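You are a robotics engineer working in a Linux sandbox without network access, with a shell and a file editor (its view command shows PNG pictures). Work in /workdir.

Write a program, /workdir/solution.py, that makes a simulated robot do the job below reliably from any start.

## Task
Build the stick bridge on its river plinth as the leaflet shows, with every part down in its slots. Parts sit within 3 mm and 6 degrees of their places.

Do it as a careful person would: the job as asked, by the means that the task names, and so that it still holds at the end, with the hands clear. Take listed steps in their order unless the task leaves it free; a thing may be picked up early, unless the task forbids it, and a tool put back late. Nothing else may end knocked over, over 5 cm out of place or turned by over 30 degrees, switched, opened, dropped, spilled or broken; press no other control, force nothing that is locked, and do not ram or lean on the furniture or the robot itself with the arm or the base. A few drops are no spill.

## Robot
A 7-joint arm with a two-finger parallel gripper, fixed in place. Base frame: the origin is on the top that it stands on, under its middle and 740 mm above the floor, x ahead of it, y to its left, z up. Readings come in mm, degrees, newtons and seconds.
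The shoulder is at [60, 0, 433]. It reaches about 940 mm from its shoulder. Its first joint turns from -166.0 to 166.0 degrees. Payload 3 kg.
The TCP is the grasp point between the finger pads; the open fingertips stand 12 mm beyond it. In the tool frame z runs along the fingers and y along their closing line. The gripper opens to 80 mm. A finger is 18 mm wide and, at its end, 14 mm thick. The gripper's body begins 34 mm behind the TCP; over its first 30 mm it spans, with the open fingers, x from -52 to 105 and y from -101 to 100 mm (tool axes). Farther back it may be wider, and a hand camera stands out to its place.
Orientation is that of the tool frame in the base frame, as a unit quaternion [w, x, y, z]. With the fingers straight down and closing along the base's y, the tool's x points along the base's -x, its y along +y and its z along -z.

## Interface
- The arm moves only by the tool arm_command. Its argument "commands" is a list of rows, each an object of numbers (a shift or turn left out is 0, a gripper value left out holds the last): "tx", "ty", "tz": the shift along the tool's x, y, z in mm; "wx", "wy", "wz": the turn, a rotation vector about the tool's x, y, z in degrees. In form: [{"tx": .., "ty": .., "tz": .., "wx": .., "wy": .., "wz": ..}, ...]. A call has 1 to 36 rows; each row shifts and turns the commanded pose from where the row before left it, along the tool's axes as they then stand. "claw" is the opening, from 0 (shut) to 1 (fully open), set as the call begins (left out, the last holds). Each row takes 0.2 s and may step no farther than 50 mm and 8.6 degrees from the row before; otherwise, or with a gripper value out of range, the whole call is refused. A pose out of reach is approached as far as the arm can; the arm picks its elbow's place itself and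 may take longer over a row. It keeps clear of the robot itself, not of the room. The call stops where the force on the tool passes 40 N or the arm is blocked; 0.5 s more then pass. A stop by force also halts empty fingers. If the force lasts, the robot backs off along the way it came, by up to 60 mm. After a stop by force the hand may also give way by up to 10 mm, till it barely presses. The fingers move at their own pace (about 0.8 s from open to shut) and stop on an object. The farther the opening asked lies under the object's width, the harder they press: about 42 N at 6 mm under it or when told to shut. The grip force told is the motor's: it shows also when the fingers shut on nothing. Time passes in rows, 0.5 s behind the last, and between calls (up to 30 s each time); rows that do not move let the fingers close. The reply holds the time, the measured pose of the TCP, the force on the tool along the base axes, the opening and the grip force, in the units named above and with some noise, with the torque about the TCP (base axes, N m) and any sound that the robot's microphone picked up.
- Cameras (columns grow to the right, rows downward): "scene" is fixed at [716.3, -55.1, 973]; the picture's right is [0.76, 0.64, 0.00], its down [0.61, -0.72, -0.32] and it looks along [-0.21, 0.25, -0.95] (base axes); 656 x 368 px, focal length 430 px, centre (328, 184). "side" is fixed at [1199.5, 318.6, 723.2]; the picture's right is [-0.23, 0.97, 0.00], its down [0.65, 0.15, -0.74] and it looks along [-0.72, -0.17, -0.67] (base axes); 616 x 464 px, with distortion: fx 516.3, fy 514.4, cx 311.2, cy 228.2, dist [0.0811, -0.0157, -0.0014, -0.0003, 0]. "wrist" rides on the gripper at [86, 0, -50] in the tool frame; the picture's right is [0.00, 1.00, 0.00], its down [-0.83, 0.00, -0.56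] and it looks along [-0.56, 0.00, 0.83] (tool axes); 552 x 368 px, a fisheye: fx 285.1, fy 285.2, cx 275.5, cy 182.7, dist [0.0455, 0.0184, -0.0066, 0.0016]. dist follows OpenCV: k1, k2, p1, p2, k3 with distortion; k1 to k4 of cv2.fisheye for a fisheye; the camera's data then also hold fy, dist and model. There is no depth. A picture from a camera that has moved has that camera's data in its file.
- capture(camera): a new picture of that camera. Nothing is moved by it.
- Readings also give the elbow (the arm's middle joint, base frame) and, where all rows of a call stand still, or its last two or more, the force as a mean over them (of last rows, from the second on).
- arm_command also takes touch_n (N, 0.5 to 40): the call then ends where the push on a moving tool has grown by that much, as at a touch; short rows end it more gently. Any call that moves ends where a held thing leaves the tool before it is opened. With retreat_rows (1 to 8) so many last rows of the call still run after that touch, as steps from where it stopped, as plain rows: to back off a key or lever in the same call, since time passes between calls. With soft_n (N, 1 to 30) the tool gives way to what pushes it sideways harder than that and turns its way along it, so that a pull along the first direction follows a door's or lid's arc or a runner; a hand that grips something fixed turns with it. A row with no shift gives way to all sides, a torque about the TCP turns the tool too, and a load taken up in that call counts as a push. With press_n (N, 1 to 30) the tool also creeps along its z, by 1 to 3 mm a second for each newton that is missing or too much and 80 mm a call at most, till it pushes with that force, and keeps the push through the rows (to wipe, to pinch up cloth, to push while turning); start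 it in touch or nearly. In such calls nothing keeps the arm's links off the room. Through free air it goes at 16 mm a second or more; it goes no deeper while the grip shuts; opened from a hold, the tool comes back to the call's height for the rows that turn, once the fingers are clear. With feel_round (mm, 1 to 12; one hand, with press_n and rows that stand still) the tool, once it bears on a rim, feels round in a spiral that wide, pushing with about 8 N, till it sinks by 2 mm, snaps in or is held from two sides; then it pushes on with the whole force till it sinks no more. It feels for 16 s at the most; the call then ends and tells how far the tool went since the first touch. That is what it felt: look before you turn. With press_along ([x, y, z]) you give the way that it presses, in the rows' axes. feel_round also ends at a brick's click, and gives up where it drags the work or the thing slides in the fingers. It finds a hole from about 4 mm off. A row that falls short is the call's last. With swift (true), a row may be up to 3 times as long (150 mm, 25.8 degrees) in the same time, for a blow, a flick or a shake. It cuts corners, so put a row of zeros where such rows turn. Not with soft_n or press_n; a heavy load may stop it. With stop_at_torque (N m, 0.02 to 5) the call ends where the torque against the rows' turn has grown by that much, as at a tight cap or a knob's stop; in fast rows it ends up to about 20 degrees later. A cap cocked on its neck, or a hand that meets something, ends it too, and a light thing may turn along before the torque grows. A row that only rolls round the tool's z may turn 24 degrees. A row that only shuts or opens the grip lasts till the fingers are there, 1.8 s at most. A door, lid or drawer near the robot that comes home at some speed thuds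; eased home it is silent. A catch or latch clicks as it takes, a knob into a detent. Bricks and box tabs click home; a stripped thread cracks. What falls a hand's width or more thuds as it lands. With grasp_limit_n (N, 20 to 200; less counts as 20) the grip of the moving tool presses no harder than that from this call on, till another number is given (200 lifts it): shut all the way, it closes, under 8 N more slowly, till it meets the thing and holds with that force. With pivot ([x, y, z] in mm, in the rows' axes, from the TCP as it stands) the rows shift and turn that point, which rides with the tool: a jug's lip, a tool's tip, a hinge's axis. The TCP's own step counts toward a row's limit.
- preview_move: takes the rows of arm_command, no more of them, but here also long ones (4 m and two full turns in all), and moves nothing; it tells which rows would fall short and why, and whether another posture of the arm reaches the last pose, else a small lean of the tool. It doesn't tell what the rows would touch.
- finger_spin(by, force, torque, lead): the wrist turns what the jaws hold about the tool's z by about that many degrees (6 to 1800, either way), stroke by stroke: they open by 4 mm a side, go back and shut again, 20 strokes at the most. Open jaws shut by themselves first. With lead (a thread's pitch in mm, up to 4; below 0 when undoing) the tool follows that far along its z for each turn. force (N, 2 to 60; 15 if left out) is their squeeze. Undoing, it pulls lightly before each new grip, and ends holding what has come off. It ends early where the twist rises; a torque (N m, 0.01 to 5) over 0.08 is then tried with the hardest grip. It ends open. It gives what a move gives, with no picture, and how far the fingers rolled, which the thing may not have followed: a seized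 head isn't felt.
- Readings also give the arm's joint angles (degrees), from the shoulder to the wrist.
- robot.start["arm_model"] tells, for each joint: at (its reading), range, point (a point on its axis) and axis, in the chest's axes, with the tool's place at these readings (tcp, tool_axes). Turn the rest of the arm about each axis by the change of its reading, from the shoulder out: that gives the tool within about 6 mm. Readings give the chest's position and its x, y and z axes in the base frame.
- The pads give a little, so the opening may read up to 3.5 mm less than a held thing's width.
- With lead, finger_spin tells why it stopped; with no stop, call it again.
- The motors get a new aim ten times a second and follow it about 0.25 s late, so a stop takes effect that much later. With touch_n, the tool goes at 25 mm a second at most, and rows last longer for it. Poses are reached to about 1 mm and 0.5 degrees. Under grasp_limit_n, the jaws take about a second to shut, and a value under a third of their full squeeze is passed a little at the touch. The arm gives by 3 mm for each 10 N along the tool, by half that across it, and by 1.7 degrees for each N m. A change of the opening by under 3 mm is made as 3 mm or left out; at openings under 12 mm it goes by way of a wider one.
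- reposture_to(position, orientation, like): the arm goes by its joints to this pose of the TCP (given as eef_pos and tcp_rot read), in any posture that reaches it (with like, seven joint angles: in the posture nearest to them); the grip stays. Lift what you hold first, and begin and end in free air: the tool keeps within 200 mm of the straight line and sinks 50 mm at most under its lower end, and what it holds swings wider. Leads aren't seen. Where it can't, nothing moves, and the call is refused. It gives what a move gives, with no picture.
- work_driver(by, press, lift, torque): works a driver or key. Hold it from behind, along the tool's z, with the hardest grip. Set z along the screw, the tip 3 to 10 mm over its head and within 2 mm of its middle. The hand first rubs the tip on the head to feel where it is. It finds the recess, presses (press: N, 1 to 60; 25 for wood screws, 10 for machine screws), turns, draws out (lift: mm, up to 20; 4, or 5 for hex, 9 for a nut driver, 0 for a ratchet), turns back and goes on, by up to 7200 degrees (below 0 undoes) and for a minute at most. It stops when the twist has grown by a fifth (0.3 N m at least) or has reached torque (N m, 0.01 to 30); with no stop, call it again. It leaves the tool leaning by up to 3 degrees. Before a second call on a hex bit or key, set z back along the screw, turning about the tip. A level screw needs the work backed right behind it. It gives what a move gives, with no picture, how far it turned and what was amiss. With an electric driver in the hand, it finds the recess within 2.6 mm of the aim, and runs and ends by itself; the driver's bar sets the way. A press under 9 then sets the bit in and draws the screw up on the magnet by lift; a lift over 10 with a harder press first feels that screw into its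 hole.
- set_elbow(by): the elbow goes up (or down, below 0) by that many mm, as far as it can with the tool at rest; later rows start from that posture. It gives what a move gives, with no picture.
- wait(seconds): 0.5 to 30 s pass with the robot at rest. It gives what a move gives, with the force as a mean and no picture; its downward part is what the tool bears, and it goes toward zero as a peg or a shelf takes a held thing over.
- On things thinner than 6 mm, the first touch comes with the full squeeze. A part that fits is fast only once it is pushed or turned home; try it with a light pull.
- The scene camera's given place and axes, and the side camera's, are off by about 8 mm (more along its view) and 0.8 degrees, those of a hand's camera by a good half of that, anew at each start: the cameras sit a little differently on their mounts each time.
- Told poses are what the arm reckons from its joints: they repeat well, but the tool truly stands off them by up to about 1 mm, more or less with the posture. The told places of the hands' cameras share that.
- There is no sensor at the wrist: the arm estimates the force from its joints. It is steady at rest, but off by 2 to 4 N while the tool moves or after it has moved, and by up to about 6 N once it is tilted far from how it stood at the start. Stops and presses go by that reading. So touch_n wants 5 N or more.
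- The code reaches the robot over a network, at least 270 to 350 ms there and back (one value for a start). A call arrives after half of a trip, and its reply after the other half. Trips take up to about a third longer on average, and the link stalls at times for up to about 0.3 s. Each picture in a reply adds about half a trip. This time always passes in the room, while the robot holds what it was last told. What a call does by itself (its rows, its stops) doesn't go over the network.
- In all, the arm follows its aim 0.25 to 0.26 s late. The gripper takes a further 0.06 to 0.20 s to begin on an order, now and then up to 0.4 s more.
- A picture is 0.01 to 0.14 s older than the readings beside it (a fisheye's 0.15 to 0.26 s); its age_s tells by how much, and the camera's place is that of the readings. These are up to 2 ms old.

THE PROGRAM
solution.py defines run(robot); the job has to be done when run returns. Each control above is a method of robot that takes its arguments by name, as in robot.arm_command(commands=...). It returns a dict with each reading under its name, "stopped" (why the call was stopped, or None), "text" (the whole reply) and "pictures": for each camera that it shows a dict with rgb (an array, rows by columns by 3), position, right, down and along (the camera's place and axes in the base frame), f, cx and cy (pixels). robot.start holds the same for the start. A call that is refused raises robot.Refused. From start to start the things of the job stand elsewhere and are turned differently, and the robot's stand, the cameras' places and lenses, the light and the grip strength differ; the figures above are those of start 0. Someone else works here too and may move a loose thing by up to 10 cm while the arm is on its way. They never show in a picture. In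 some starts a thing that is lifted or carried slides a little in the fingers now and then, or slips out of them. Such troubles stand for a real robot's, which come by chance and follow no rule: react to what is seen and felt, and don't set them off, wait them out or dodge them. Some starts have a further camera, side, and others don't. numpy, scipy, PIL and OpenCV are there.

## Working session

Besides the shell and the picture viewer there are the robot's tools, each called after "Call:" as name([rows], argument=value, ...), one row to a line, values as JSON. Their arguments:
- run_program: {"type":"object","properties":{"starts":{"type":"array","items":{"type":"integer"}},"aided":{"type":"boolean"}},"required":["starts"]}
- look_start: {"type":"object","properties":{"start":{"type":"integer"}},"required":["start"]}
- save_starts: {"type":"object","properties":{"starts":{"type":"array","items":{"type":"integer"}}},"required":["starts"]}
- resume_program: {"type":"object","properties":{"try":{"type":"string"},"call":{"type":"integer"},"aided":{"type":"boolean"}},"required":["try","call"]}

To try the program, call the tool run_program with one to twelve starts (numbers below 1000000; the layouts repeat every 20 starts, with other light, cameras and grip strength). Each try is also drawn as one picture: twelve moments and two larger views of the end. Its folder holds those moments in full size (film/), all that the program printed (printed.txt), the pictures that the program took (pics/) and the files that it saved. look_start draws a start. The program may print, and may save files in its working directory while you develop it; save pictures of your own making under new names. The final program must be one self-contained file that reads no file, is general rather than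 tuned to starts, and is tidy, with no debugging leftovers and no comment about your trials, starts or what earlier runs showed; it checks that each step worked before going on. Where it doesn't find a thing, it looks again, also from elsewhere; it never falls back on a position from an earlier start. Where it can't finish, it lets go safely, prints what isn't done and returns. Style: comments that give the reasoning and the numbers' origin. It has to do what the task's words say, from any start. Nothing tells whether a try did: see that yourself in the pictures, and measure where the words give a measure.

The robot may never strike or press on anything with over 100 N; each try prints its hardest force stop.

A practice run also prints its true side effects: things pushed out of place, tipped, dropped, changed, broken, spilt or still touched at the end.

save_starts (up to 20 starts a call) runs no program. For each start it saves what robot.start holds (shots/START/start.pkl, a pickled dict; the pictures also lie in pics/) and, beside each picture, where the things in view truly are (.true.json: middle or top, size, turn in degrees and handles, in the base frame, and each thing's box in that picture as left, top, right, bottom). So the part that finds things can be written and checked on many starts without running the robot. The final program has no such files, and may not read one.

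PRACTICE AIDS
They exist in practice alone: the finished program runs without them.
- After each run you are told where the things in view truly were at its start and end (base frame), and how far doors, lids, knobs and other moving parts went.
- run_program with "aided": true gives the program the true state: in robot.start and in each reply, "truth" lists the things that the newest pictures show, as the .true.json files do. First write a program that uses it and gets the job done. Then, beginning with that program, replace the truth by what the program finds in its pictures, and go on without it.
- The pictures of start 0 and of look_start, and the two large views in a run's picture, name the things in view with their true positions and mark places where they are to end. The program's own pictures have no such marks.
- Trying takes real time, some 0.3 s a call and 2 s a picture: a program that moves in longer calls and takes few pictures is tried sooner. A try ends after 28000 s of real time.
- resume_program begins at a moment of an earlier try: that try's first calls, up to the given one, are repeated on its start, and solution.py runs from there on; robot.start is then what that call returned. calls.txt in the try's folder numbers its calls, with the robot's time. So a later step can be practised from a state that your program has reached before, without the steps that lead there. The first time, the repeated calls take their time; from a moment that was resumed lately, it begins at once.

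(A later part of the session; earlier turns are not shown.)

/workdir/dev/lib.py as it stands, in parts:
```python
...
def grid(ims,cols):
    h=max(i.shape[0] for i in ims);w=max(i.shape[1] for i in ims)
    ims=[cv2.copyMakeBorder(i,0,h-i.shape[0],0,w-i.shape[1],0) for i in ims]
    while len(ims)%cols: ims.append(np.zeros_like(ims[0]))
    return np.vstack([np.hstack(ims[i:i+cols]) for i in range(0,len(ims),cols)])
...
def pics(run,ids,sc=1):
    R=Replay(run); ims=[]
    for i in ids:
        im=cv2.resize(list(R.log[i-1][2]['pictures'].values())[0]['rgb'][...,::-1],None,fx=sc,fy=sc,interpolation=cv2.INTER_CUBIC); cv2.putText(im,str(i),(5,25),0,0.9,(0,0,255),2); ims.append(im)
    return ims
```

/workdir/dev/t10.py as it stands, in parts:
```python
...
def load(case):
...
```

Call:
resume_program(try="036_start304", call=254, aided=true)

```text
start 304: the program ran to its end; ended at 510 s after 6 calls; force stops 0; side effects: tb truss0 is still touched; picture: runs/038_start304/film.png
truly, at the start (base frame, mm): bridge pier middle [489.0, 77.0, 39.0], turned 135.0 degrees; bridge pier middle [573.0, 162.0, 39.0], turned 135.0 degrees; bridge pier middle [658.0, 247.0, 39.0], turned 135.0 degrees; road deck middle [718.0, 325.0, 31.0], turned 135.0 degrees; road deck middle [617.0, 427.0, 31.0], turned 135.0 degrees; side truss middle [358.0, 74.0, 57.0], turned 135.0 degrees; side truss middle [312.0, 28.0, 57.0], turned 135.0 degrees; cross tie middle [766.0, 383.0, 26.0], turned 45.0 degrees; cross tie middle [674.0, 475.0, 26.0], turned 45.0 degrees; cross tie middle [755.0, 464.0, 26.0], turned 45.0 degrees; stick bridge leaflet middle [295.0, 403.0, 133.0], turned 40.0 degrees
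truly, at the end (base frame, mm): bridge pier middle [401.0, 173.0, 43.0], turned -135.0 degrees; bridge pier middle [563.0, 335.0, 43.0], turned 45.0 degrees; bridge pier middle [482.0, 254.0, 43.0], turned -135.0 degrees; road deck middle [523.0, 295.0, 57.0], turned 45.0 degrees; road deck middle [442.0, 214.0, 57.0], turned 45.0 degrees; side truss middle [458.0, 277.0, 122.0], turned 45.0 degrees; side truss middle [312.0, 28.0, 57.0], turned 135.0 degrees; cross tie middle [766.0, 383.0, 26.0], turned 45.0 degrees; cross tie middle [674.0, 475.0, 26.0], turned 45.0 degrees; cross tie middle [755.0, 464.0, 26.0], turned 45.0 degrees; river plinth middle [482.0, 254.0, 25.0], turned 45.0 degrees; red craft board middle [513.0, 222.0, 18.0], turned 45.0 degrees; stick bridge leaflet middle [295.0, 403.0, 133.0], turned 40.0 degrees
{'[563.0, 335.0, 43.0]': ('pier', 0, [23.0, 63.0]), '[482.0, 254.0, 43.0]': ('pier', 0, [23.0, 63.0]), '[523.0, 295.0, 57.0]': ('deck', 0, [53.0, 61.0]), '[442.0, 214.0, 57.0]': ('deck', 0, [53.0, 61.0]), '[458.0, 277.0, 122.0]': ('russ', 1, [85.0, 158.0])}
{'[563.0, 335.0, 43.0]': ('pier', 0, [23.0, 63.0]), '[482.0, 254.0, 43.0]': ('pier', 0, [23.0, 63.0]), '[523.0, 295.0, 57.0]': ('deck', 0, [53.0, 61.0]), '[442.0, 214.0, 57.0]': ('deck', 0, [53.0, 61.0]), '[458.0, 277.0, 122.0]': ('russ', 1, [85.0, 158.0])}
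{'[563.0, 335.0, 43.0]': ('pier', 0, [23.0, 63.0]), '[482.0, 254.0, 43.0]': ('pier', 0, [23.0, 63.0]), '[523.0, 295.0, 57.0]': ('deck', 0, [53.0, 61.0]), '[442.0, 214.0, 57.0]': ('deck', 0, [53.0, 61.0]), '[458.0, 277.0, 122.0]': ('russ', 1, [85.0, 158.0])}
```

```bash
cd /workdir/dev && ls ../runs/038_start304/pics | head -20; python3 - <<'EOF'
from lib import *
a=pics('036_start304',[255],4)[0]
f=sorted(glob.glob('/workdir/runs/038_start304/pics/*wrist*.png'))
b=cv2.resize(cv2.imread(f[-1]),None,fx=4,fy=4,interpolation=cv2.INTER_CUBIC)
cv2.imwrite('/tmp/a.png',np.hstack([i[700:1400,640:1300] for i in (a,b)]))
EOF
```

```text
295_scene.json
295_scene.png
296_wrist.json
296_wrist.png
297_scene.json
297_scene.png
298_wrist.json
298_wrist.png
299_scene.json
299_scene.png
300_wrist.json
300_wrist.png
```

View /tmp/a.png

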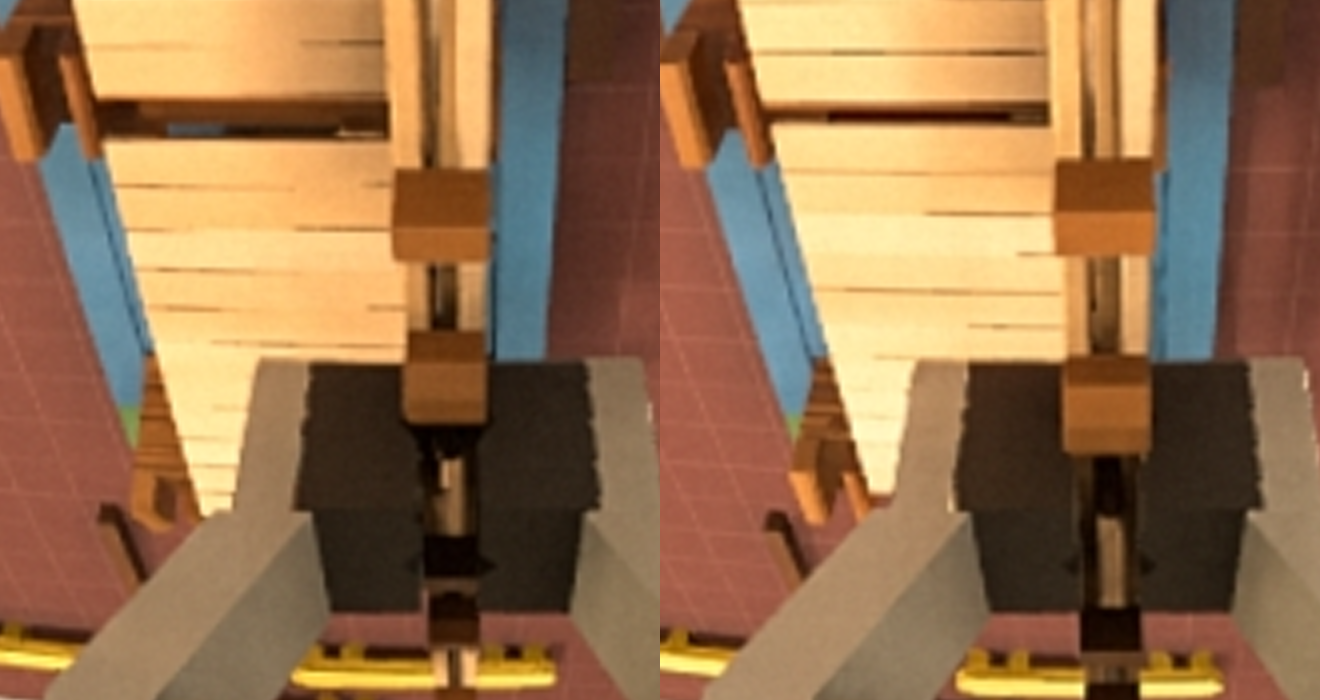

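```bash
cd /workdir/dev && python3 - <<'EOF'
from lib import *
f=sorted(glob.glob('/workdir/runs/037_start304/pics/*wrist*.png')); print([x[-14:] for x in f])
g=sorted(glob.glob('/workdir/runs/037_start304/pics/*scene*.png'))
cv2.imwrite('/tmp/a.png',grid([cv2.imread(x) for x in f[-4:]],2))
EOF
cat ../runs/037_start304/calls.txt | tail -12; cd ..; for r in runs/03[056]_*; do python3 - "$r" <<'EOF'
import pickle,sys
s,L,K=pickle.load(open(sys.argv[1]+'/log.pkl','rb'))
w=[r['grip_width'] for n,k,r in L if 'grip_width' in r]
seq=[];cur=[]
for x in w+[80]:
    if 2<x<7: cur.append(x)
    elif cur: seq.append(cur); cur=[]
print(sys.argv[1][5:],[ [c[0],c[1],c[2],c[3],c[-1]] for c in seq if len(c)>3])
EOF
done; grep -h "SLIDE truss" runs/02[2-9]*/debug.txt runs/03[05]*/debug.txt runs/036_start30*/debug.txt | cut -c1-80
```

```text
['/293_wrist.png', '/296_wrist.png', '/299_wrist.png', '/302_wrist.png']
251 499.1 s arm_command
252 499.5 s capture
253 500.0 s capture
254 501.6 s arm_command
255 502.0 s capture
256 502.5 s capture
257 506.2 s arm_command
258 506.6 s capture
259 507.1 s capture
260 509.3 s arm_command
261 509.6 s capture
262 510.1 s capture
030_start242 [[5.4, 5.4, 5.4, 5.4, 5.4], [5.4, 5.4, 5.4, 5.4, 5.4]]
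030_start246 [[5.3, 5.3, 5.3, 5.3, 5.3], [5.3, 5.3, 5.3, 5.3, 5.3]]
030_start247 [[5.2, 5.2, 5.2, 5.2, 5.2], [5.2, 5.2, 5.2, 5.2, 5.2]]
030_start251 [[5.3, 5.3, 5.3, 5.3, 5.3], [5.3, 5.3, 5.3, 5.3, 5.3]]
035_start262 [[5.3, 5.3, 5.3, 5.3, 5.3], [5.3, 5.3, 5.3, 5.3, 5.3]]
035_start263 [[5.1, 5.1, 5.1, 5.1, 5.1], [5.1, 5.1, 5.1, 5.1, 5.1]]
035_start267 [[5.1, 5.1, 5.0, 5.0, 5.0], [5.1, 5.1, 5.1, 5.1, 5.1]]
035_start275 [[5.4, 5.4, 5.4, 5.4, 5.3], [5.4, 5.4, 5.3, 5.3, 5.3]]
036_start300 [[5.2, 5.2, 5.2, 5.2, 5.2], [5.2, 5.2, 5.2, 5.2, 5.2]]
036_start301 [[5.4, 5.4, 5.4, 5.4, 5.4], [5.4, 5.4, 5.4, 5.4, 5.4]]
036_start302 [[5.4, 5.4, 5.4, 5.4, 5.4], [5.3, 5.3, 5.3, 5.3, 5.3]]
036_start303 [[5.5, 5.5, 5.5, 5.5, 5.5], [5.5, 5.5, 5.5, 5.5, 5.5]]
036_start304 [[5.3, 4.9, 4.9, 4.9, 4.9], [5.3, 5.3, 5.3, 5.3, 5.3]]
036_start306 [[5.1, 5.1, 5.1, 5.1, 5.1], [5.1, 5.1, 5.1, 5.1, 5.1]]
036_start307 [[5.4, 5.4, 5.4, 5.4, 5.4], [5.4, 5.4, 5.4, 5.4, 5.4]]
036_start308 [[5.3, 5.3, 5.0, 5.0, 5.0], [5.3, 5.3, 5.3, 5.3, 5.3]]
036_start309 [[5.5, 5.5, 5.5, 5.5, 5.5], [5.5, 5.5, 5.5, 5.2, 5.2]]
036_start310 [[5.1, 5.1, 5.0, 5.0, 5.0], [5.1, 5.1, 5.0, 5.0, 5.0]]
036_start311 [[5.2, 5.2, 5.2, 5.2, 5.2], [5.2, 5.2, 5.2, 5.2, 5.2]]
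036_start312 [[5.6, 5.6, 5.6, 5.6, 5.3], [5.6, 5.6, 5.6, 5.6, 5.6], [5.6, 5.6, 5.6, 5.6, 5.6]]
[163] SLIDE truss [ 1.65  0.25  2.05  0.02 -0.14  0.11] 0.67
[220] SLIDE truss [ 0.23 -0.2   0.94  0.14  2.95 -0.08] 0.66
[171] SLIDE truss [1.31 0.14 3.34 0.03 5.18 0.45] 0.64
[181] SLIDE truss [ 2.4  -0.03 -0.01  0.2   3.25  0.27] 0.62
[189] SLIDE truss [-2.    0.14 -0.25 -0.2  -2.42 -0.29] 0.60
[181] SLIDE truss [-0.58  0.07  2.35 -0.06  0.69  0.13] 0.66
[136] SLIDE truss [ 1.57  0.2  -1.18 -0.56  2.38  0.31] 0.66
[169] SLIDE truss [ 1.42 -0.11  0.47  1.06  2.48  0.39] 0.67
[171] SLIDE truss [-0.87  0.04 -0.79 -0.28 -2.9  -0.23] 0.66
[145] SLIDE truss [-0.12  0.14  2.38  0.06  5.45  0.22] 0.75
[171] SLIDE truss [-2.13 -0.19  2.55 -0.15  3.21  0.22] 0.74
[255] SLIDE truss [-2.34  0.2   1.97 -0.21  0.73 -0.04] 0.55
[263] SLIDE truss [-1.3   0.16  2.89  0.32  0.08 -0.03] 0.55
[177] SLIDE truss [-0.83  0.12  3.07  0.11  4.14 -0.06] 0.66
[315] SLIDE truss [-0.07  0.09  2.65  0.3   4.09 -0.41] 0.70
```

View /tmp/a.png

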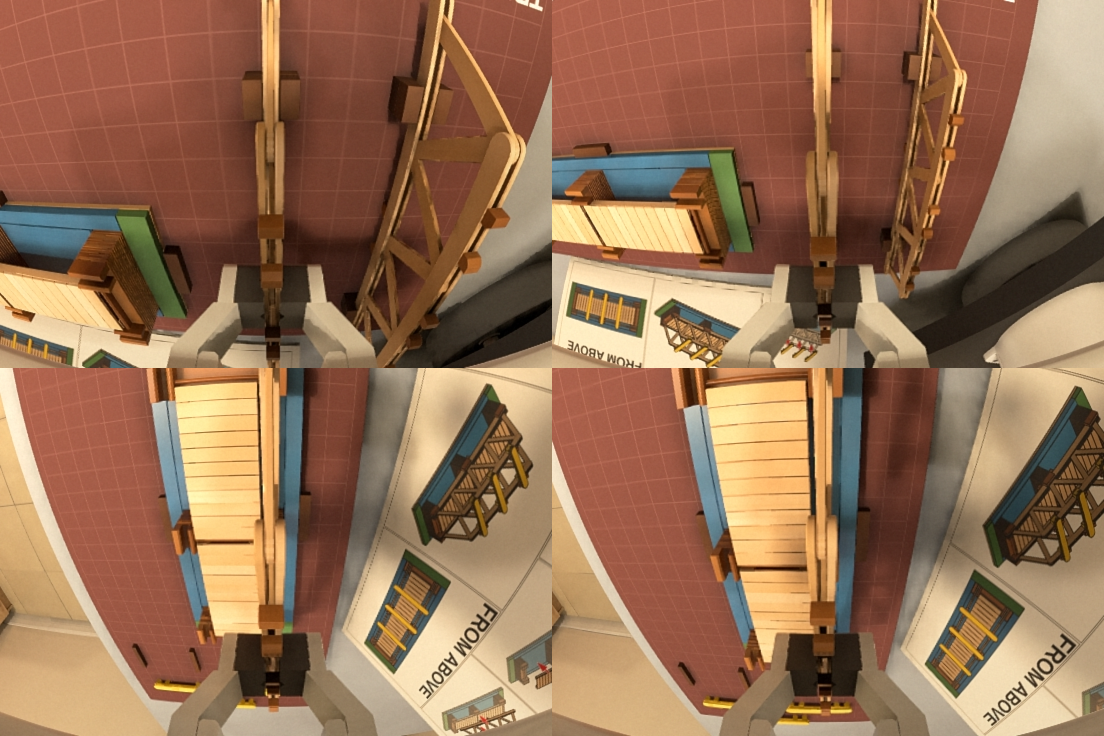

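```bash
cd /workdir && wc -l src/*.py && cat src/f_job.py
```

```text
  284 src/a_geometry.py
  245 src/b_vision.py
  169 src/c_search.py
  145 src/d_arm.py
  289 src/e_scene.py
  544 src/f_job.py
 1676 total


# ---------------------------------------------------------------------------------------- the job

# Each pad touches with two rows of lands, 0.5 to 6.5 and 10.5 to 17.5 mm above the fingertip. A hold
# closes across a part. It is a place along the part and the height of the fingertips on it, chosen so
# that the lands meet wood: a pier by its body, or high by its posts where the hand must pass over a
# truss; a truss between its lugs, so far toward the camera that this sees the bottom chord past the end
# of the top one. For a part that has fallen over there follow its turn about its length and the width
# that is held, which on a part on its side is counted from its underside.
HOLDS = {'pier': [(0, 11.5), (15, 11.5), (-15, 11.5), (33, 28), (-33, 28), (30, 11.5), (-30, 11.5),
                  (33, -8, 90, 40), (-33, -8, 90, 40), (25, -18.5, 180, 22), (-25, -18.5, 180, 22)],
         'deck': [(0, -4.5), (15, -4.5), (-15, -4.5), (0, 3), (27, -4.5), (-27, -4.5), (35, 3), (-35, 3),
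                  (45, -6, 180, 50), (-45, -6, 180, 50), (0, -6, 180, 50)],
         'truss': [(-BAY / 2, TRUSS_TOP - 13), (BAY / 2 + 1, TRUSS_TOP - 13), (30, -1.5, 90, TRUSS_TOP),
                   (-30, -1.5, 90, TRUSS_TOP), (BAY / 2, -1.5, 90, 9), (-BAY / 2, -1.5, 90, 9)],
         'tie': [(0, 5), (10, 5), (-10, 5), (17, 5), (-17, 5), (33, 5), (-33, 5)]}
# A pinch closes along a part, on a pair of its posts or lugs, with one land at a corner of each
# pad. The hand can turn far only about its closing line, so this is what rolls a fallen part upright.
# Given are the land's middle, the width there, and leans of the hand from the part's z, the best first.
PINCHES = {'pier': [((x, 7, 36.5), 16, (45, 55, 70, 90, 30, 15, 0, 110)) for x in (34, -34)],
           'truss': [((x, 1, 67), 24, (45, 60, 30, 90)) for x in (0, BAY, -BAY)]}
# How a part can be left on the board: its turn at rest, and how far it may be tipped from that when it
# is let go. A pier rocks back on to its foot from up to 35 degrees.
RESTS = {'pier': [((0, 0, 0), 0), ((0, 0, 0), 20), ((0, 90, 0), 0), ((90, 0, 0), 0)],
         'deck': [((0, 0, 0), 0), ((0, 90, 0), 0), ((180, 0, 0), 0)],
         'truss': [((90, 0, 0), 0)],
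         'tie': [((0, 0, 0), 0)]}
IN_HAND = (2, 1, 2, 0.7, 2, 0.7)      # the pads fix a part but for sliding and swinging between them
SWINGS = [pose((0, 0, 5), (0, a, 0)) for a in (-20, 20)]      # the room left for that on the way
BERTH = 12          # on the way; the arm cuts corners, for it follows its aim late
NUDGES = ((0, 0), (0, 0), (0, 1.3), (0, -1.3), (2, 0), (-2, 0))      # of the aim, try after try
SLACK = 12          # the open fingers stand 6 mm off each side of a part
GIVE = 3.6          # the pads give, so the opening may read up to 3.5 mm under a held part's width
STANDOFF = 45       # from this far over its hold the camera sees a whole part, and the fingers clear it
SHOVE = 60          # a part that is pushed this far from a wall has room for a finger and its shank
MOST_STEPS = 40     # ten parts, and three more steps for each


class Grip:
    """A way to take a part: the tool's pose on it, and whether the part can go into its slot so.

    The open fingers may come twisted or canted against the part, which they square as they close.
    """

    def __init__(self, on_part, width, cost, final, twist=0, cant=0):
        self.on_part, self.width, self.cant, self.final = on_part, width, cant, final and not cant
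        self.cost = cost + 2 * abs(twist) + 4 * abs(cant)
        a = np.radians(abs(twist) + abs(cant))
        self.opening = round(width / np.cos(a) + (30 if cant else 2 * PAD_HALF_WIDTH) * np.tan(a) + SLACK)
        # Canted, the hand goes so much deeper that the higher finger still has its hold.
        canted = pose((0, 0, 4 + width / 2 * np.sin(a) * bool(cant)), (cant, 0, 0)) @ pose((0, 0, -4))
        self.approach = pose(on_part[:3, 3], (0, 0, twist)) @ pose(-on_part[:3, 3]) @ on_part @ canted


def holds(kind):
    for (rank, hold), flip, lean in itertools.product(enumerate(HOLDS[kind]), (0, 180), either_way(40, 10)):
        along, tip, *fallen = hold
        roll, width = fallen or (0, 2 * SHAPES[kind].high[1])
        a = np.radians(lean)
        height = tip - abs(lean) / 12 * (tip > 4) + PAD_TIP * np.cos(a) + PAD_HALF_WIDTH * abs(np.sin(a))
        on_part = pose(turn=(-roll, 0, 0)) @ pose((0, -width / 2 * (roll == 90), 0), (0, 0, flip)) \
            @ tool_pose((along, 0, height), 0, lean)
        # Only a tie is light and low enough to be turned by the fingers. With the camera
        # leaning far down, it would see the part end-on and measure it too badly for a slot.
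        twists = either_way(60 if abs(along) < 20 else 45, 15) if kind == 'tie' else [0]
        for same in EQUALS if roll == 90 else EQUALS[:1]:
            for twist, cant in [*((a, 0) for a in twists), *((0, a) for a in (12, -12, 24, -24))]:
                yield Grip(same @ on_part, round(width), 6 * rank + abs(lean),
                           not roll and lean >= -10, twist, cant)


def pinches(kind):
    for middle, width, leans in PINCHES.get(kind, ()):
        for (rank, lean), flip, land in itertools.product(enumerate(leans), (0, 180), (5.5, -5.5)):
            on_part = tool_pose(middle, 90, lean) @ pose(turn=(0, 0, flip)) @ pose((land, 0, 3.5 - PAD_TIP))
            yield from (Grip(same @ on_part, width, 60 + 6 * rank, kind == 'truss') for same in EQUALS)


@functools.cache
def grips(kind):
    """The holds and pinches with which the open hand is clear of the part itself."""
    part = SHAPES[kind], np.eye(4)
    return [grip for grip in (*holds(kind), *pinches(kind))
            if grip.opening <= FULL_OPENING and clearance(HAND, grip.approach, *part) > 3
            and clearance(fingers(grip.opening), grip.approach, *part) > MODEL_ERROR]


# One move of a part: the grips to choose from, the goals, and the gap that the hand is to keep there.
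# A goal is a pair of poses: where the part is let go, and where it then rests.
Stage = collections.namedtuple('Stage', 'grips goals gap')


def backed(tool, distance):
    """The pose this far up from a part that is between the fingers, along the faces of the pads."""
    return pose(distance * unit((0, 0, 1) - tool[2, 1] * tool[:3, 1])) @ tool


def strain(tool):
    """A cost for poses near the ends of the reach.

    By the arm's model, the wrist lies 207 mm behind the TCP and 88 mm to one side, and it gets 200 to
    719 mm from the shoulder. The last joint turns by 166 degrees either way.
    """
    back = tool[:3, 3] - 207 * tool[:3, 2] - SHOULDER
    span = np.linalg.norm(back - 88 * unit(back - (back @ tool[:3, 2]) * tool[:3, 2]))
    if not 205 < span < 718 or abs(roll_of(tool)) > 160:
        return np.inf
    return 3 * max(220 - span, 0) + 10 * max(span - 708, 0)


def toil(grip, start):
    """The cost of taking a part that lies so."""
    take = start @ grip.approach
    return grip.cost + strain(take) + strain(backed(take, STANDOFF))


def effort(tool):
    """Turning costs a little, and so does a lean outward, where the wrist is near its dead point."""
    return abs(roll_of(tool)) / 20 + 20 * max(tool[:2, 2] @ unit((tool[:3, 3] - SHOULDER)[:2]), 0)


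class Builder:
    """Takes the parts to their slots."""

    def __init__(self, robot):
        self.arm = Arm(robot)
        self.scene = Scene(robot, self.arm)
        self.load, self.held = None, None      # the part in the fingers, and its pose in the tool frame
        self.grip, self.origin = None, None    # how that part was taken, and from where
        self.failed_grips = set()

    # Getting about.

    def fits(self, tool, opening, part=None, gap=2.5):
        """Whether the arm may get to a pose with a gap to all things; the fingers may touch the part."""
        # Tilted by over 75 degrees, or by 37 to its side, the hand would lay the wrist on the table.
        if tool[2, 2] > -0.25 or abs(tool[2, 1]) > 0.6 or strain(tool) == np.inf:
            return False
        scene, pads, skin = self.scene, fingers(opening), moved(tool, HAND.skin)
        if min(skin[:, 2].min(), scene.headroom(skin).min()) <= gap \
                or moved(tool, pads.corners)[:, 2].min() <= 1:
            return False
        return all(clearance(HAND, tool, *thing) > gap and clearance(pads, tool, *thing) > finger_gap
                   for things, finger_gap in ((scene.fixtures(), 0.5), (scene.placed(part), 1.5))
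                   for thing in things)

    def arch(self, start, goal, load=None, held=None):
        """The lowest arch, from over start to over goal, on which hand and load give all a berth."""
        points = [HAND.skin, fingers(FULL_OPENING).skin[::2], fingers(0).corners]
        if load:
            points += [moved(swing @ held, load.shape.skin[::5]) for swing in SWINGS]
        path = [start, *steps(start, goal, 15, 6)]
        swept = np.array([moved(T, np.vstack(points)) - (0, 0, T[2, 3]) for T in path])
        needed = np.maximum(RACK_TOP + BERTH - swept[..., 2], -self.scene.headroom(swept))
        things = [(*thing, BERTH) for thing in [*self.scene.placed(load), (STAND, np.eye(4))]]
        # Someone may have moved a part by 100 mm; of those that stand free, a pier is over the racks.
        things += [(p.shape, p.T, 110) for p in self.scene.loose() if p.kind == 'pier' and p is not load]
        for shape, T, margin in things:
            level = pose((*T[:2, 3], 0), (0, 0, heading(T[:3, 0])))
            corners, flat = moved(inv(level) @ T, shape.corners), moved(inv(level), swept)
            over = np.all(((flat > corners.min(0) - margin) & (flat < corners.max(0) + margin))[..., :2], -1)
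            needed[over] = np.maximum(needed, corners[:, 2].max() + BERTH - flat[..., 2])[over]
        heights = maximum_filter1d(needed.max(1), 3)
        heights[[0, -1]] = np.maximum(heights[[0, -1]], (start[2, 3], goal[2, 3]))
        bends = [0]
        while bends[-1] < len(path) - 1:        # as a string lies that is drawn tight over these heights
            rise = heights[bends[-1] + 1:] - heights[bends[-1]]
            bends.append(bends[-1] + 1 + np.argmax((rise - 1) / np.arange(1, len(rise) + 1)))
        return [raised(path[k], heights[k] - path[k][2, 3]) for k in bends]

    def straighten(self):
        self.arm.straighten(heading(self.scene.plinth[:3, 3] - SHOULDER))
        self.check_load()

    def travel(self, goal, opening=None):
        """Goes up, over and down. Where the arm falls short of that, it is straightened and tries again."""
        for again in (False, True):
            if again:
                self.straighten()
            up, *over = self.arch(self.arm.tool, goal, self.load, self.held)
            for leg in ([up], over, [goal]):
                if max(apart(self.arm.tool, leg[-1])) > 2:
                    free = self.arm.move(*leg, opening=opening)
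                    self.check_load()
                    if not free:
                        raise Retry(f'the arm was stopped: {self.arm.stopped}')
                    if max(apart(self.arm.tool, leg[-1])) > 6:
                        debug('SHORT', vec(inv(leg[-1]) @ self.arm.tool))
                        break
            else:
                return
        raise Retry(f"the arm doesn't get to {pose_name(goal)}")

    def look_round(self, place, height=170, count=4):
        """Pictures of a place from above, from up to so many sides."""
        arm, views = self.arm, []
        arm.move(raised(arm.tool, max(height - arm.tool[2, 3], 0)), opening=FULL_OPENING)
        # Where the arm can't stand over the place, it looks from nearer the plinth.
        stands = [(pose((*(place + (self.scene.plinth[:3, 3] - place) * share)[:2], height)),
                   tool_pose((-back, 0, 0), 0, lean))
                  for share, back, lean in ((0, 45, 0), (0, 0, 20), (0.25, 0, 20), (0.5, 0, 20))]
        first = roll_of(arm.tool)
        for roll in sorted((-135, -45, 45, 135), key=lambda roll: abs(roll - first)):
            if arm.twist > 75:      # past a quarter turn, the wrist rolls over
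                self.straighten()
            yaw = heading(place - SHOULDER) + MID_ROLL + roll
            poses = (at @ pose(turn=(0, 0, yaw)) @ tool for at, tool in stands)
            T = next((T for T in poses if self.fits(T, FULL_OPENING, gap=10) and arm.reaches([T])), None)
            if T is not None:
                with contextlib.suppress(Retry):
                    self.travel(T)
                views.append(arm.look())
            if len(views) == count:
                break
        return views

    # Keeping track.

    def on_board(self, *xs):
        return [moved(self.scene.plinth, np.array([x, BOARD.middle[1], 0])) for x in xs]

    def find_kit(self, views):
        """Finds the parts where the kit has laid them out, upright and level."""
        for count in (1, 3):
            if any(map(self.scene.missing, LOOKS)):
                for place in self.on_board(230, -230):
                    views += self.look_round(place, 200, count)
                for kind in LOOKS:
                    self.scene.search(kind, views)
        debug('parts', *self.scene.loose())

    def find_strays(self):
        """Finds the missing parts: where they were last, or else anywhere on the board.

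        Nothing is carried while a part is missing, for it may lie just where the load is to go.
        """
        scene = self.scene
        elsewhere = self.on_board(0, 150, -150, 300, -300)
        while any(map(scene.missing, LOOKS)):
            if not scene.last_seen and not elsewhere:
                raise Stuck('not found: ' + ', '.join(filter(scene.missing, LOOKS)))
            place = (scene.last_seen or elsewhere).pop(0)
            if views := self.look_round(place):
                scene.refresh(place, views)
                for kind in LOOKS:
                    while scene.missing(kind) and scene.hunt(kind, place, views):
                        pass
        scene.last_seen = []

    def lose(self, parts, why):
        self.scene.forget(parts)
        raise Retry(why)

    def check_load(self):
        if self.load and self.arm.opening < self.grip.width - GIVE:
            part, self.load = self.load, None
            part.T = self.arm.tool @ self.held
            self.lose([part], f'the {part} slipped out of the fingers')

    def inspect(self):
        """Checks that what is built is still in place."""
        if any(slot.part for slot in self.scene.slots):
            parts = self.scene.displaced(self.look_round(self.scene.plinth[:3, 3], 200))
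            if parts:
                self.lose(parts, 'out of place: ' + ', '.join(map(str, parts)))

    # Taking.

    def ways(self, part, start, stage):
        """The grips that take a part from a pose to a stage, each with the numbers of such goals."""
        ranks = {grip: toil(grip, start) + effort(start @ grip.approach) for grip in stage.grips}
        for grip in sorted(ranks, key=ranks.get):
            take = start @ grip.approach
            if ranks[grip] < np.inf and grip not in self.failed_grips and self.fits(take, grip.opening, part):
                puts = [release @ grip.on_part for release, _ in stage.goals]
                # Best is a goal that is near, with little turning, and with the fingers down.
                costs = [abs(roll_of(put) - roll_of(take) / 2) + np.linalg.norm(put[:3, 3] - take[:3, 3]) / 5
                         + 100 * put[2, 2] + 5 * effort(put) for put in puts]
                yield from ((grip, k) for k in np.argsort(costs)
                            if self.fits(puts[k], grip.width + SLACK, part, stage.gap))

    def plan(self, part, start, stage, *later):
        """The grip and the goal of the first such way that the arm says it can go, and go on from."""
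        goes_on = functools.cache(lambda k: not later or self.plan(part, stage.goals[k][1], later[0]))
        for grip, group in itertools.groupby(self.ways(part, start, stage), lambda way: way[0]):
            take = start @ grip.approach
            fetch = [*self.arch(self.arm.tool, backed(take, STANDOFF)), backed(take, STANDOFF), take]
            for _, k in itertools.islice(group, 8):
                put = stage.goals[k][0] @ grip.on_part
                carry = self.arch(take, raised(put, 25), part, inv(grip.on_part))
                if self.arm.reaches([*fetch, *carry, put]):
                    if goes_on(k):
                        return grip, stage.goals[k]
                elif not self.arm.reaches([*fetch, carry[0]]):
                    break
        return None

    def places(self, part):
        """Goals in the roomiest spots of the board. On its front row a lying truss juts over the edge."""
        scene, shape = self.scene, part.shape
        things = [*scene.placed(part), *scene.racks]
        spots = moved(scene.plinth, box(range(-300, 301, 60), np.arange(BOARD.low[1] + 25, 0, 45), (0,)))
        room = np.min([other.distance(moved(inv(T), spots)) for other, T in things], axis=0)
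        far = np.linalg.norm(spots - scene.plinth[:3, 3], axis=1)
        spots = spots[np.argsort(far / 5 - np.minimum(room, 70))]
        goals = []
        for spot, yaw, (turn, tip) in itertools.product(spots[:6], range(0, 360, 30), RESTS[part.kind]):
            at = pose(spot, (0, 0, heading(scene.plinth[:3, 0]) + yaw))
            turned = (at @ pose(turn=(a, 0, 0)) @ pose(turn=turn) @ pose(-shape.middle) for a in (tip, 0))
            release, rest = (raised(T, BOARD_Z - moved(T, shape.corners)[:, 2].min()) for T in turned)
            if all(clearance(shape, rest, *other) > 10 for other in things):
                goals += [(release @ same, rest @ same) for same in EQUALS]
        return goals

    def take(self, part, grip):
        """Looks at the part closely and grips it."""
        arm, scene = self.arm, self.scene
        debug('TAKE', part, vec(grip.on_part), vec(inv(grip.on_part) @ grip.approach)[3:])
        self.failed_grips.add(grip)
        self.travel(backed(part.T @ grip.approach, STANDOFF), grip.opening)
        view = arm.look()
        T, share = locate(part.shape, part.T, [view], scene.placed(part), 6, 5, LYING)
        debug('  close look', vec(inv(part.T) @ T), share)
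        gone = {*scene.gone(view), *([part] if share < SURE else [])}
        if gone:
            self.failed_grips.remove(grip)
            self.lose(gone, 'moved: ' + ', '.join(map(str, gone)))
        part.T = T
        take = part.T @ grip.approach
        arm.move(backed(take, 16))
        arm.feel(take, 5)
        arm.settle(take, 0.7)
        if apart(arm.tool, take)[0] < 2.5:
            arm.set_opening(0)
        debug('  gripped', arm.opening, vec(inv(take) @ arm.tool))
        if not grip.width - GIVE < arm.opening < (grip.width + 1.5 if grip.final else grip.opening - 8):
            arm.set_opening(grip.opening)
            self.lose([part], f'the fingers missed the {part}')
        self.failed_grips.remove(grip)
        # The pads have centred the part and squared it to themselves.
        held = inv(arm.tool) @ part.T if np.allclose(grip.approach, grip.on_part) else inv(grip.on_part)
        squared = turn_of(held @ grip.on_part) * (1, 0, 1)
        held = pose(turn=-squared) @ held
        held[1, 3] = inv(grip.on_part)[1, 3]
        self.load, self.held, self.grip, self.origin = part, held, grip, part.T
        # Turned so, it may reach under the edge of the stand, and must come out before it can rise.
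        under = 6 - STAND.distance(moved(arm.tool @ held, part.shape.skin)).min()
        if under > 0:
            arm.move(raised(arm.tool, 16), pose((under, 0, 16)) @ arm.tool, shift=8)

    # Setting down.

    def see_load(self):
        """Measures the part in the fingers against what is built; gives the arm's error."""
        self.check_load()
        view, part, scene = self.arm.look(), self.load, self.scene
        error = scene.register(view, [(part.shape, view.tool @ self.held)])
        tool, others = inv(error) @ view.tool, scene.placed(part)
        for step in (1.5, 4):       # a wider search only where the part isn't found close by
            slides = [tool @ pose((x, 0, z), (0, a, 0)) @ self.held for x, z, a in itertools.product(
                either_way(4 * step, step), either_way(4 * step, step), either_way(6 * step, step))]
            part.T, share = best_fit(part.shape, slides, step, [view], others, IN_HAND, tool)
            if share > SURE:
                break
        debug('SLIDE' if np.abs(slide := vec(inv(tool) @ part.T @ inv(self.held))).max() > 2 or share < 0.5 else '  in hand', part.kind, slide, share)
        keep([view], scene.placed())
        self.held = inv(tool) @ part.T
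        return error

    def lower(self, goal, depth):
        """Lowers the load into a slot that is so deep, till it is under the rim."""
        arm, part = self.arm, self.load
        hover = depth + 6 + part.shape.radius / 6       # clear even if the part has swung by 10 degrees
        self.travel(raised(goal @ inv(self.held), hover))
        for nudge in NUDGES:
            for _ in range(3):
                put = self.see_load() @ goal @ pose((*nudge, 0)) @ inv(self.held)
                miss, tilt = apart(arm.tool, raised(put, hover))
                if miss < 5 and tilt < 1.5:
                    break
                arm.move(raised(put, hover))
            arm.settle(raised(put, depth + 2))
            self.check_load()
            arm.feel(raised(put, -1.5), 1.2)     # slowly: at speed a graze reads as a touch
            debug('  pushed to', vec(inv(put) @ arm.tool))
            self.see_load()
            off = misfit(part.shape, part.T, goal)
            debug('  seat', off.min(0), off.max(0))
            if off[:, 2].max() < depth - 1:
                return
            debug('AGAIN', part, off[:, 2].min(), off[:, 2].max())
            arm.move(raised(put, hover), shift=10)
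        raise Retry(f"the {part.kind} doesn't go in")

    def let_go(self):
        """Opens a little and lifts off. The arm is too stiff to follow a bevel, but a freed part does."""
        self.arm.set_opening(self.grip.width + SLACK)
        self.load = None
        self.arm.move(backed(self.arm.tool, STANDOFF), shift=15)

    def set_down(self, height):
        """Lowers the tool to a height, or till the load touches something, and lets go."""
        self.arm.feel(raised(self.arm.tool, height - self.arm.tool[2, 3]), 3)
        self.load.T = self.arm.tool @ self.held
        self.let_go()

    def put_down(self, goal):
        put = goal @ inv(self.held)
        self.travel(raised(put, 25))
        self.arm.settle(raised(put, 15))
        self.set_down(put[2, 3])

    def put_back(self):
        """Returns a load to where it was taken, or else sets it down on what is below."""
        with contextlib.suppress(Retry):
            if self.load:
                self.put_down(self.origin)
        if self.load:
            self.set_down(0)

    def look_across(self, part):
        """A picture of a part from its side."""
        place = moved(part.T, part.shape.middle) + (0, 0, 110)
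        poses = [tool_pose(place, heading(part.T[:3, 1]) + flip, lean)
                 for lean in (0, 15) for flip in (0, 180)]
        for T in sorted(poses, key=lambda T: abs(roll_of(T)) > 110):
            if self.fits(T, FULL_OPENING, gap=10):
                with contextlib.suppress(Retry):
                    self.travel(T, FULL_OPENING)
                break
        return self.arm.look()

    # The whole.

    def insert(self, part, grip, slot, goal):
        self.take(part, grip)
        self.lower(goal, slot.depth)
        self.let_go()
        if not self.scene.check_seat(part, slot, [self.arm.look(), self.look_across(part)]):
            raise Retry(f'the {slot} is not down in its slots')

    def relay(self, part, last):
        """Leaves a part on the board so that it needs a move less to its slot; tells if there was a way."""
        places, stages = self.places(part), [last]
        plain = [grip for grip in grips(part.kind) if not grip.cant]
        for _ in range(3):
            goals = [place for place in places if any(self.ways(part, place[1], stages[0]))]
            debug('  relay goals', len(goals), len(places))
            if plan := self.plan(part, part.T, Stage(grips(part.kind), goals, 6), *stages):
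                grip, (release, rest) = plan
                self.take(part, grip)
                debug('RELAY', vec(grip.on_part), vec(inv(self.scene.plinth) @ release))
                self.put_down(release)
                if max(apart(release, rest)) > 1:       # it has yet to settle
                    self.scene.forget([part])
                return True
            stages.insert(0, Stage(plain, goals, 6))
        return False

    def shove(self, part):
        """Pushes a part that no grip gets at toward more room, with shut fingers; tells if it could."""
        arm, scene = self.arm, self.scene
        things, middle = [*scene.placed(part), *scene.racks], moved(part.T, part.shape.middle)
        heights = moved(part.T, part.shape.corners)[:, 2]
        open_board = moved(scene.plinth, np.array([0, -125, 0]))      # the strip in front of the plinth

        def room(shift):
            return min(clearance(part.shape, pose(shift) @ part.T, *thing) for thing in things)

        ways = [pose(turn=(0, 0, a))[:3, 0] for a in range(0, 360, 10)]
        ways = [way for way in ways if min(room(s * way) for s in range(5, SHOVE + 1, 5)) > -3
                and over_board(moved(inv(scene.plinth), middle + SHOVE * way), -15)]
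        ways.sort(key=lambda way: np.linalg.norm(middle + SHOVE * way - open_board) / 5 - room(SHOVE * way))
        for way, z, yaw, lean in itertools.product(
                ways, np.arange(heights.min() + 2, heights.max() - 2, 4), range(0, 360, 45), (0, 20)):
            line = [tool_pose((*(middle + s * way)[:2], z), heading(way) + yaw, lean) @ pose((0, 0, -PAD_TIP))
                    for s in range(-160, SHOVE, 5)]
            touches = (k for k, T in enumerate(line) if clearance(fingers(0), T, part.shape, part.T) < 0)
            first = next(touches, 0)
            line = line[max(first - 2, 0):first + SHOVE // 5]
            if first > 1 and self.fits(line[0], 0) and all(self.fits(T, 0, part) for T in line) \
                    and arm.reaches([raised(line[0], 40), line[0], line[-1]]):
                debug('SHOVE', part, way, z, yaw, lean)
                self.travel(raised(line[0], 40), 0)
                if arm.move(line[0], touch_n=TOUCH):
                    arm.feel(line[-1], 4)
                arm.move(raised(arm.tool, 40))
                part.T = pose(SHOVE * way) @ part.T
                scene.forget([part])
                return True
        return False

    def work_on(self, slot):
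        """Fills a slot, or else brings a part for it nearer to where it can be taken well."""
        self.straighten()
        scene, goal = self.scene, self.scene.goal(slot)
        parts = sorted((p for p in scene.loose() if p.kind == slot.kind), key=lambda p: apart(p.T, goal)[0])
        # A part that has fallen on to the plinth or the bridge is in the way of the others.
        parts = [p for p in parts if any(clearance(p.shape, p.T, *b) < 15 for b in scene.built())] or parts
        last = Stage([g for g in grips(slot.kind) if g.final], [(goal @ same,) * 2 for same in EQUALS], 2.5)
        # Of all parts that will do, one with an easy grip goes first: that may make room round the others.
        for (low, high), part in itertools.product(itertools.pairwise((0, 1, 15, 45, np.inf)), parts):
            choice = [grip for grip in last.grips if low <= toil(grip, part.T) < high]
            if plan := self.plan(part, part.T, last._replace(grips=choice)):
                grip, (goal, _) = plan
                return self.insert(part, grip, slot, goal)
        if not any(self.relay(part, last) for part in parts) and not any(map(self.shove, parts)):
            raise Stuck(f'no part can be brought to the {slot}')

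    def build(self):
        """Fills the slots in their order. After a mishap it first finds all parts and checks the bridge."""
        scene, upset = self.scene, False
        for _ in range(MOST_STEPS):
            try:
                if not scene.calibrated:
                    self.find_kit(scene.calibrate(scene.find_plinth()))
                self.put_back()
                self.find_strays()
                slot = next((slot for slot in scene.slots if not slot.part), None)
                if upset or not slot:
                    self.inspect()
                if not slot:
                    return
                upset = False
                self.work_on(slot)
            except (Retry, self.arm.robot.Refused) as why:
                debug('retry', why)
                print('Once more:', why)
                upset = True
        raise Stuck('too many steps went wrong')


def run(robot):
    builder = Builder(robot)
    try:
        builder.build()
        print('The bridge is built: all parts are down in their slots.')
    except Exception as why:        # whatever the cause, nothing may be left hanging in the fingers
        debug('ERROR', traceback.format_exc()[-600:] * (not isinstance(why, Stuck)))
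        empty = [str(slot) for slot in builder.scene.slots if not slot.part]
        print(f'Stopped: {why}. Not done:', '; '.join(empty) or 'the last check')
    builder.put_back()
    builder.arm.move(raised(builder.arm.tool, 100))
```

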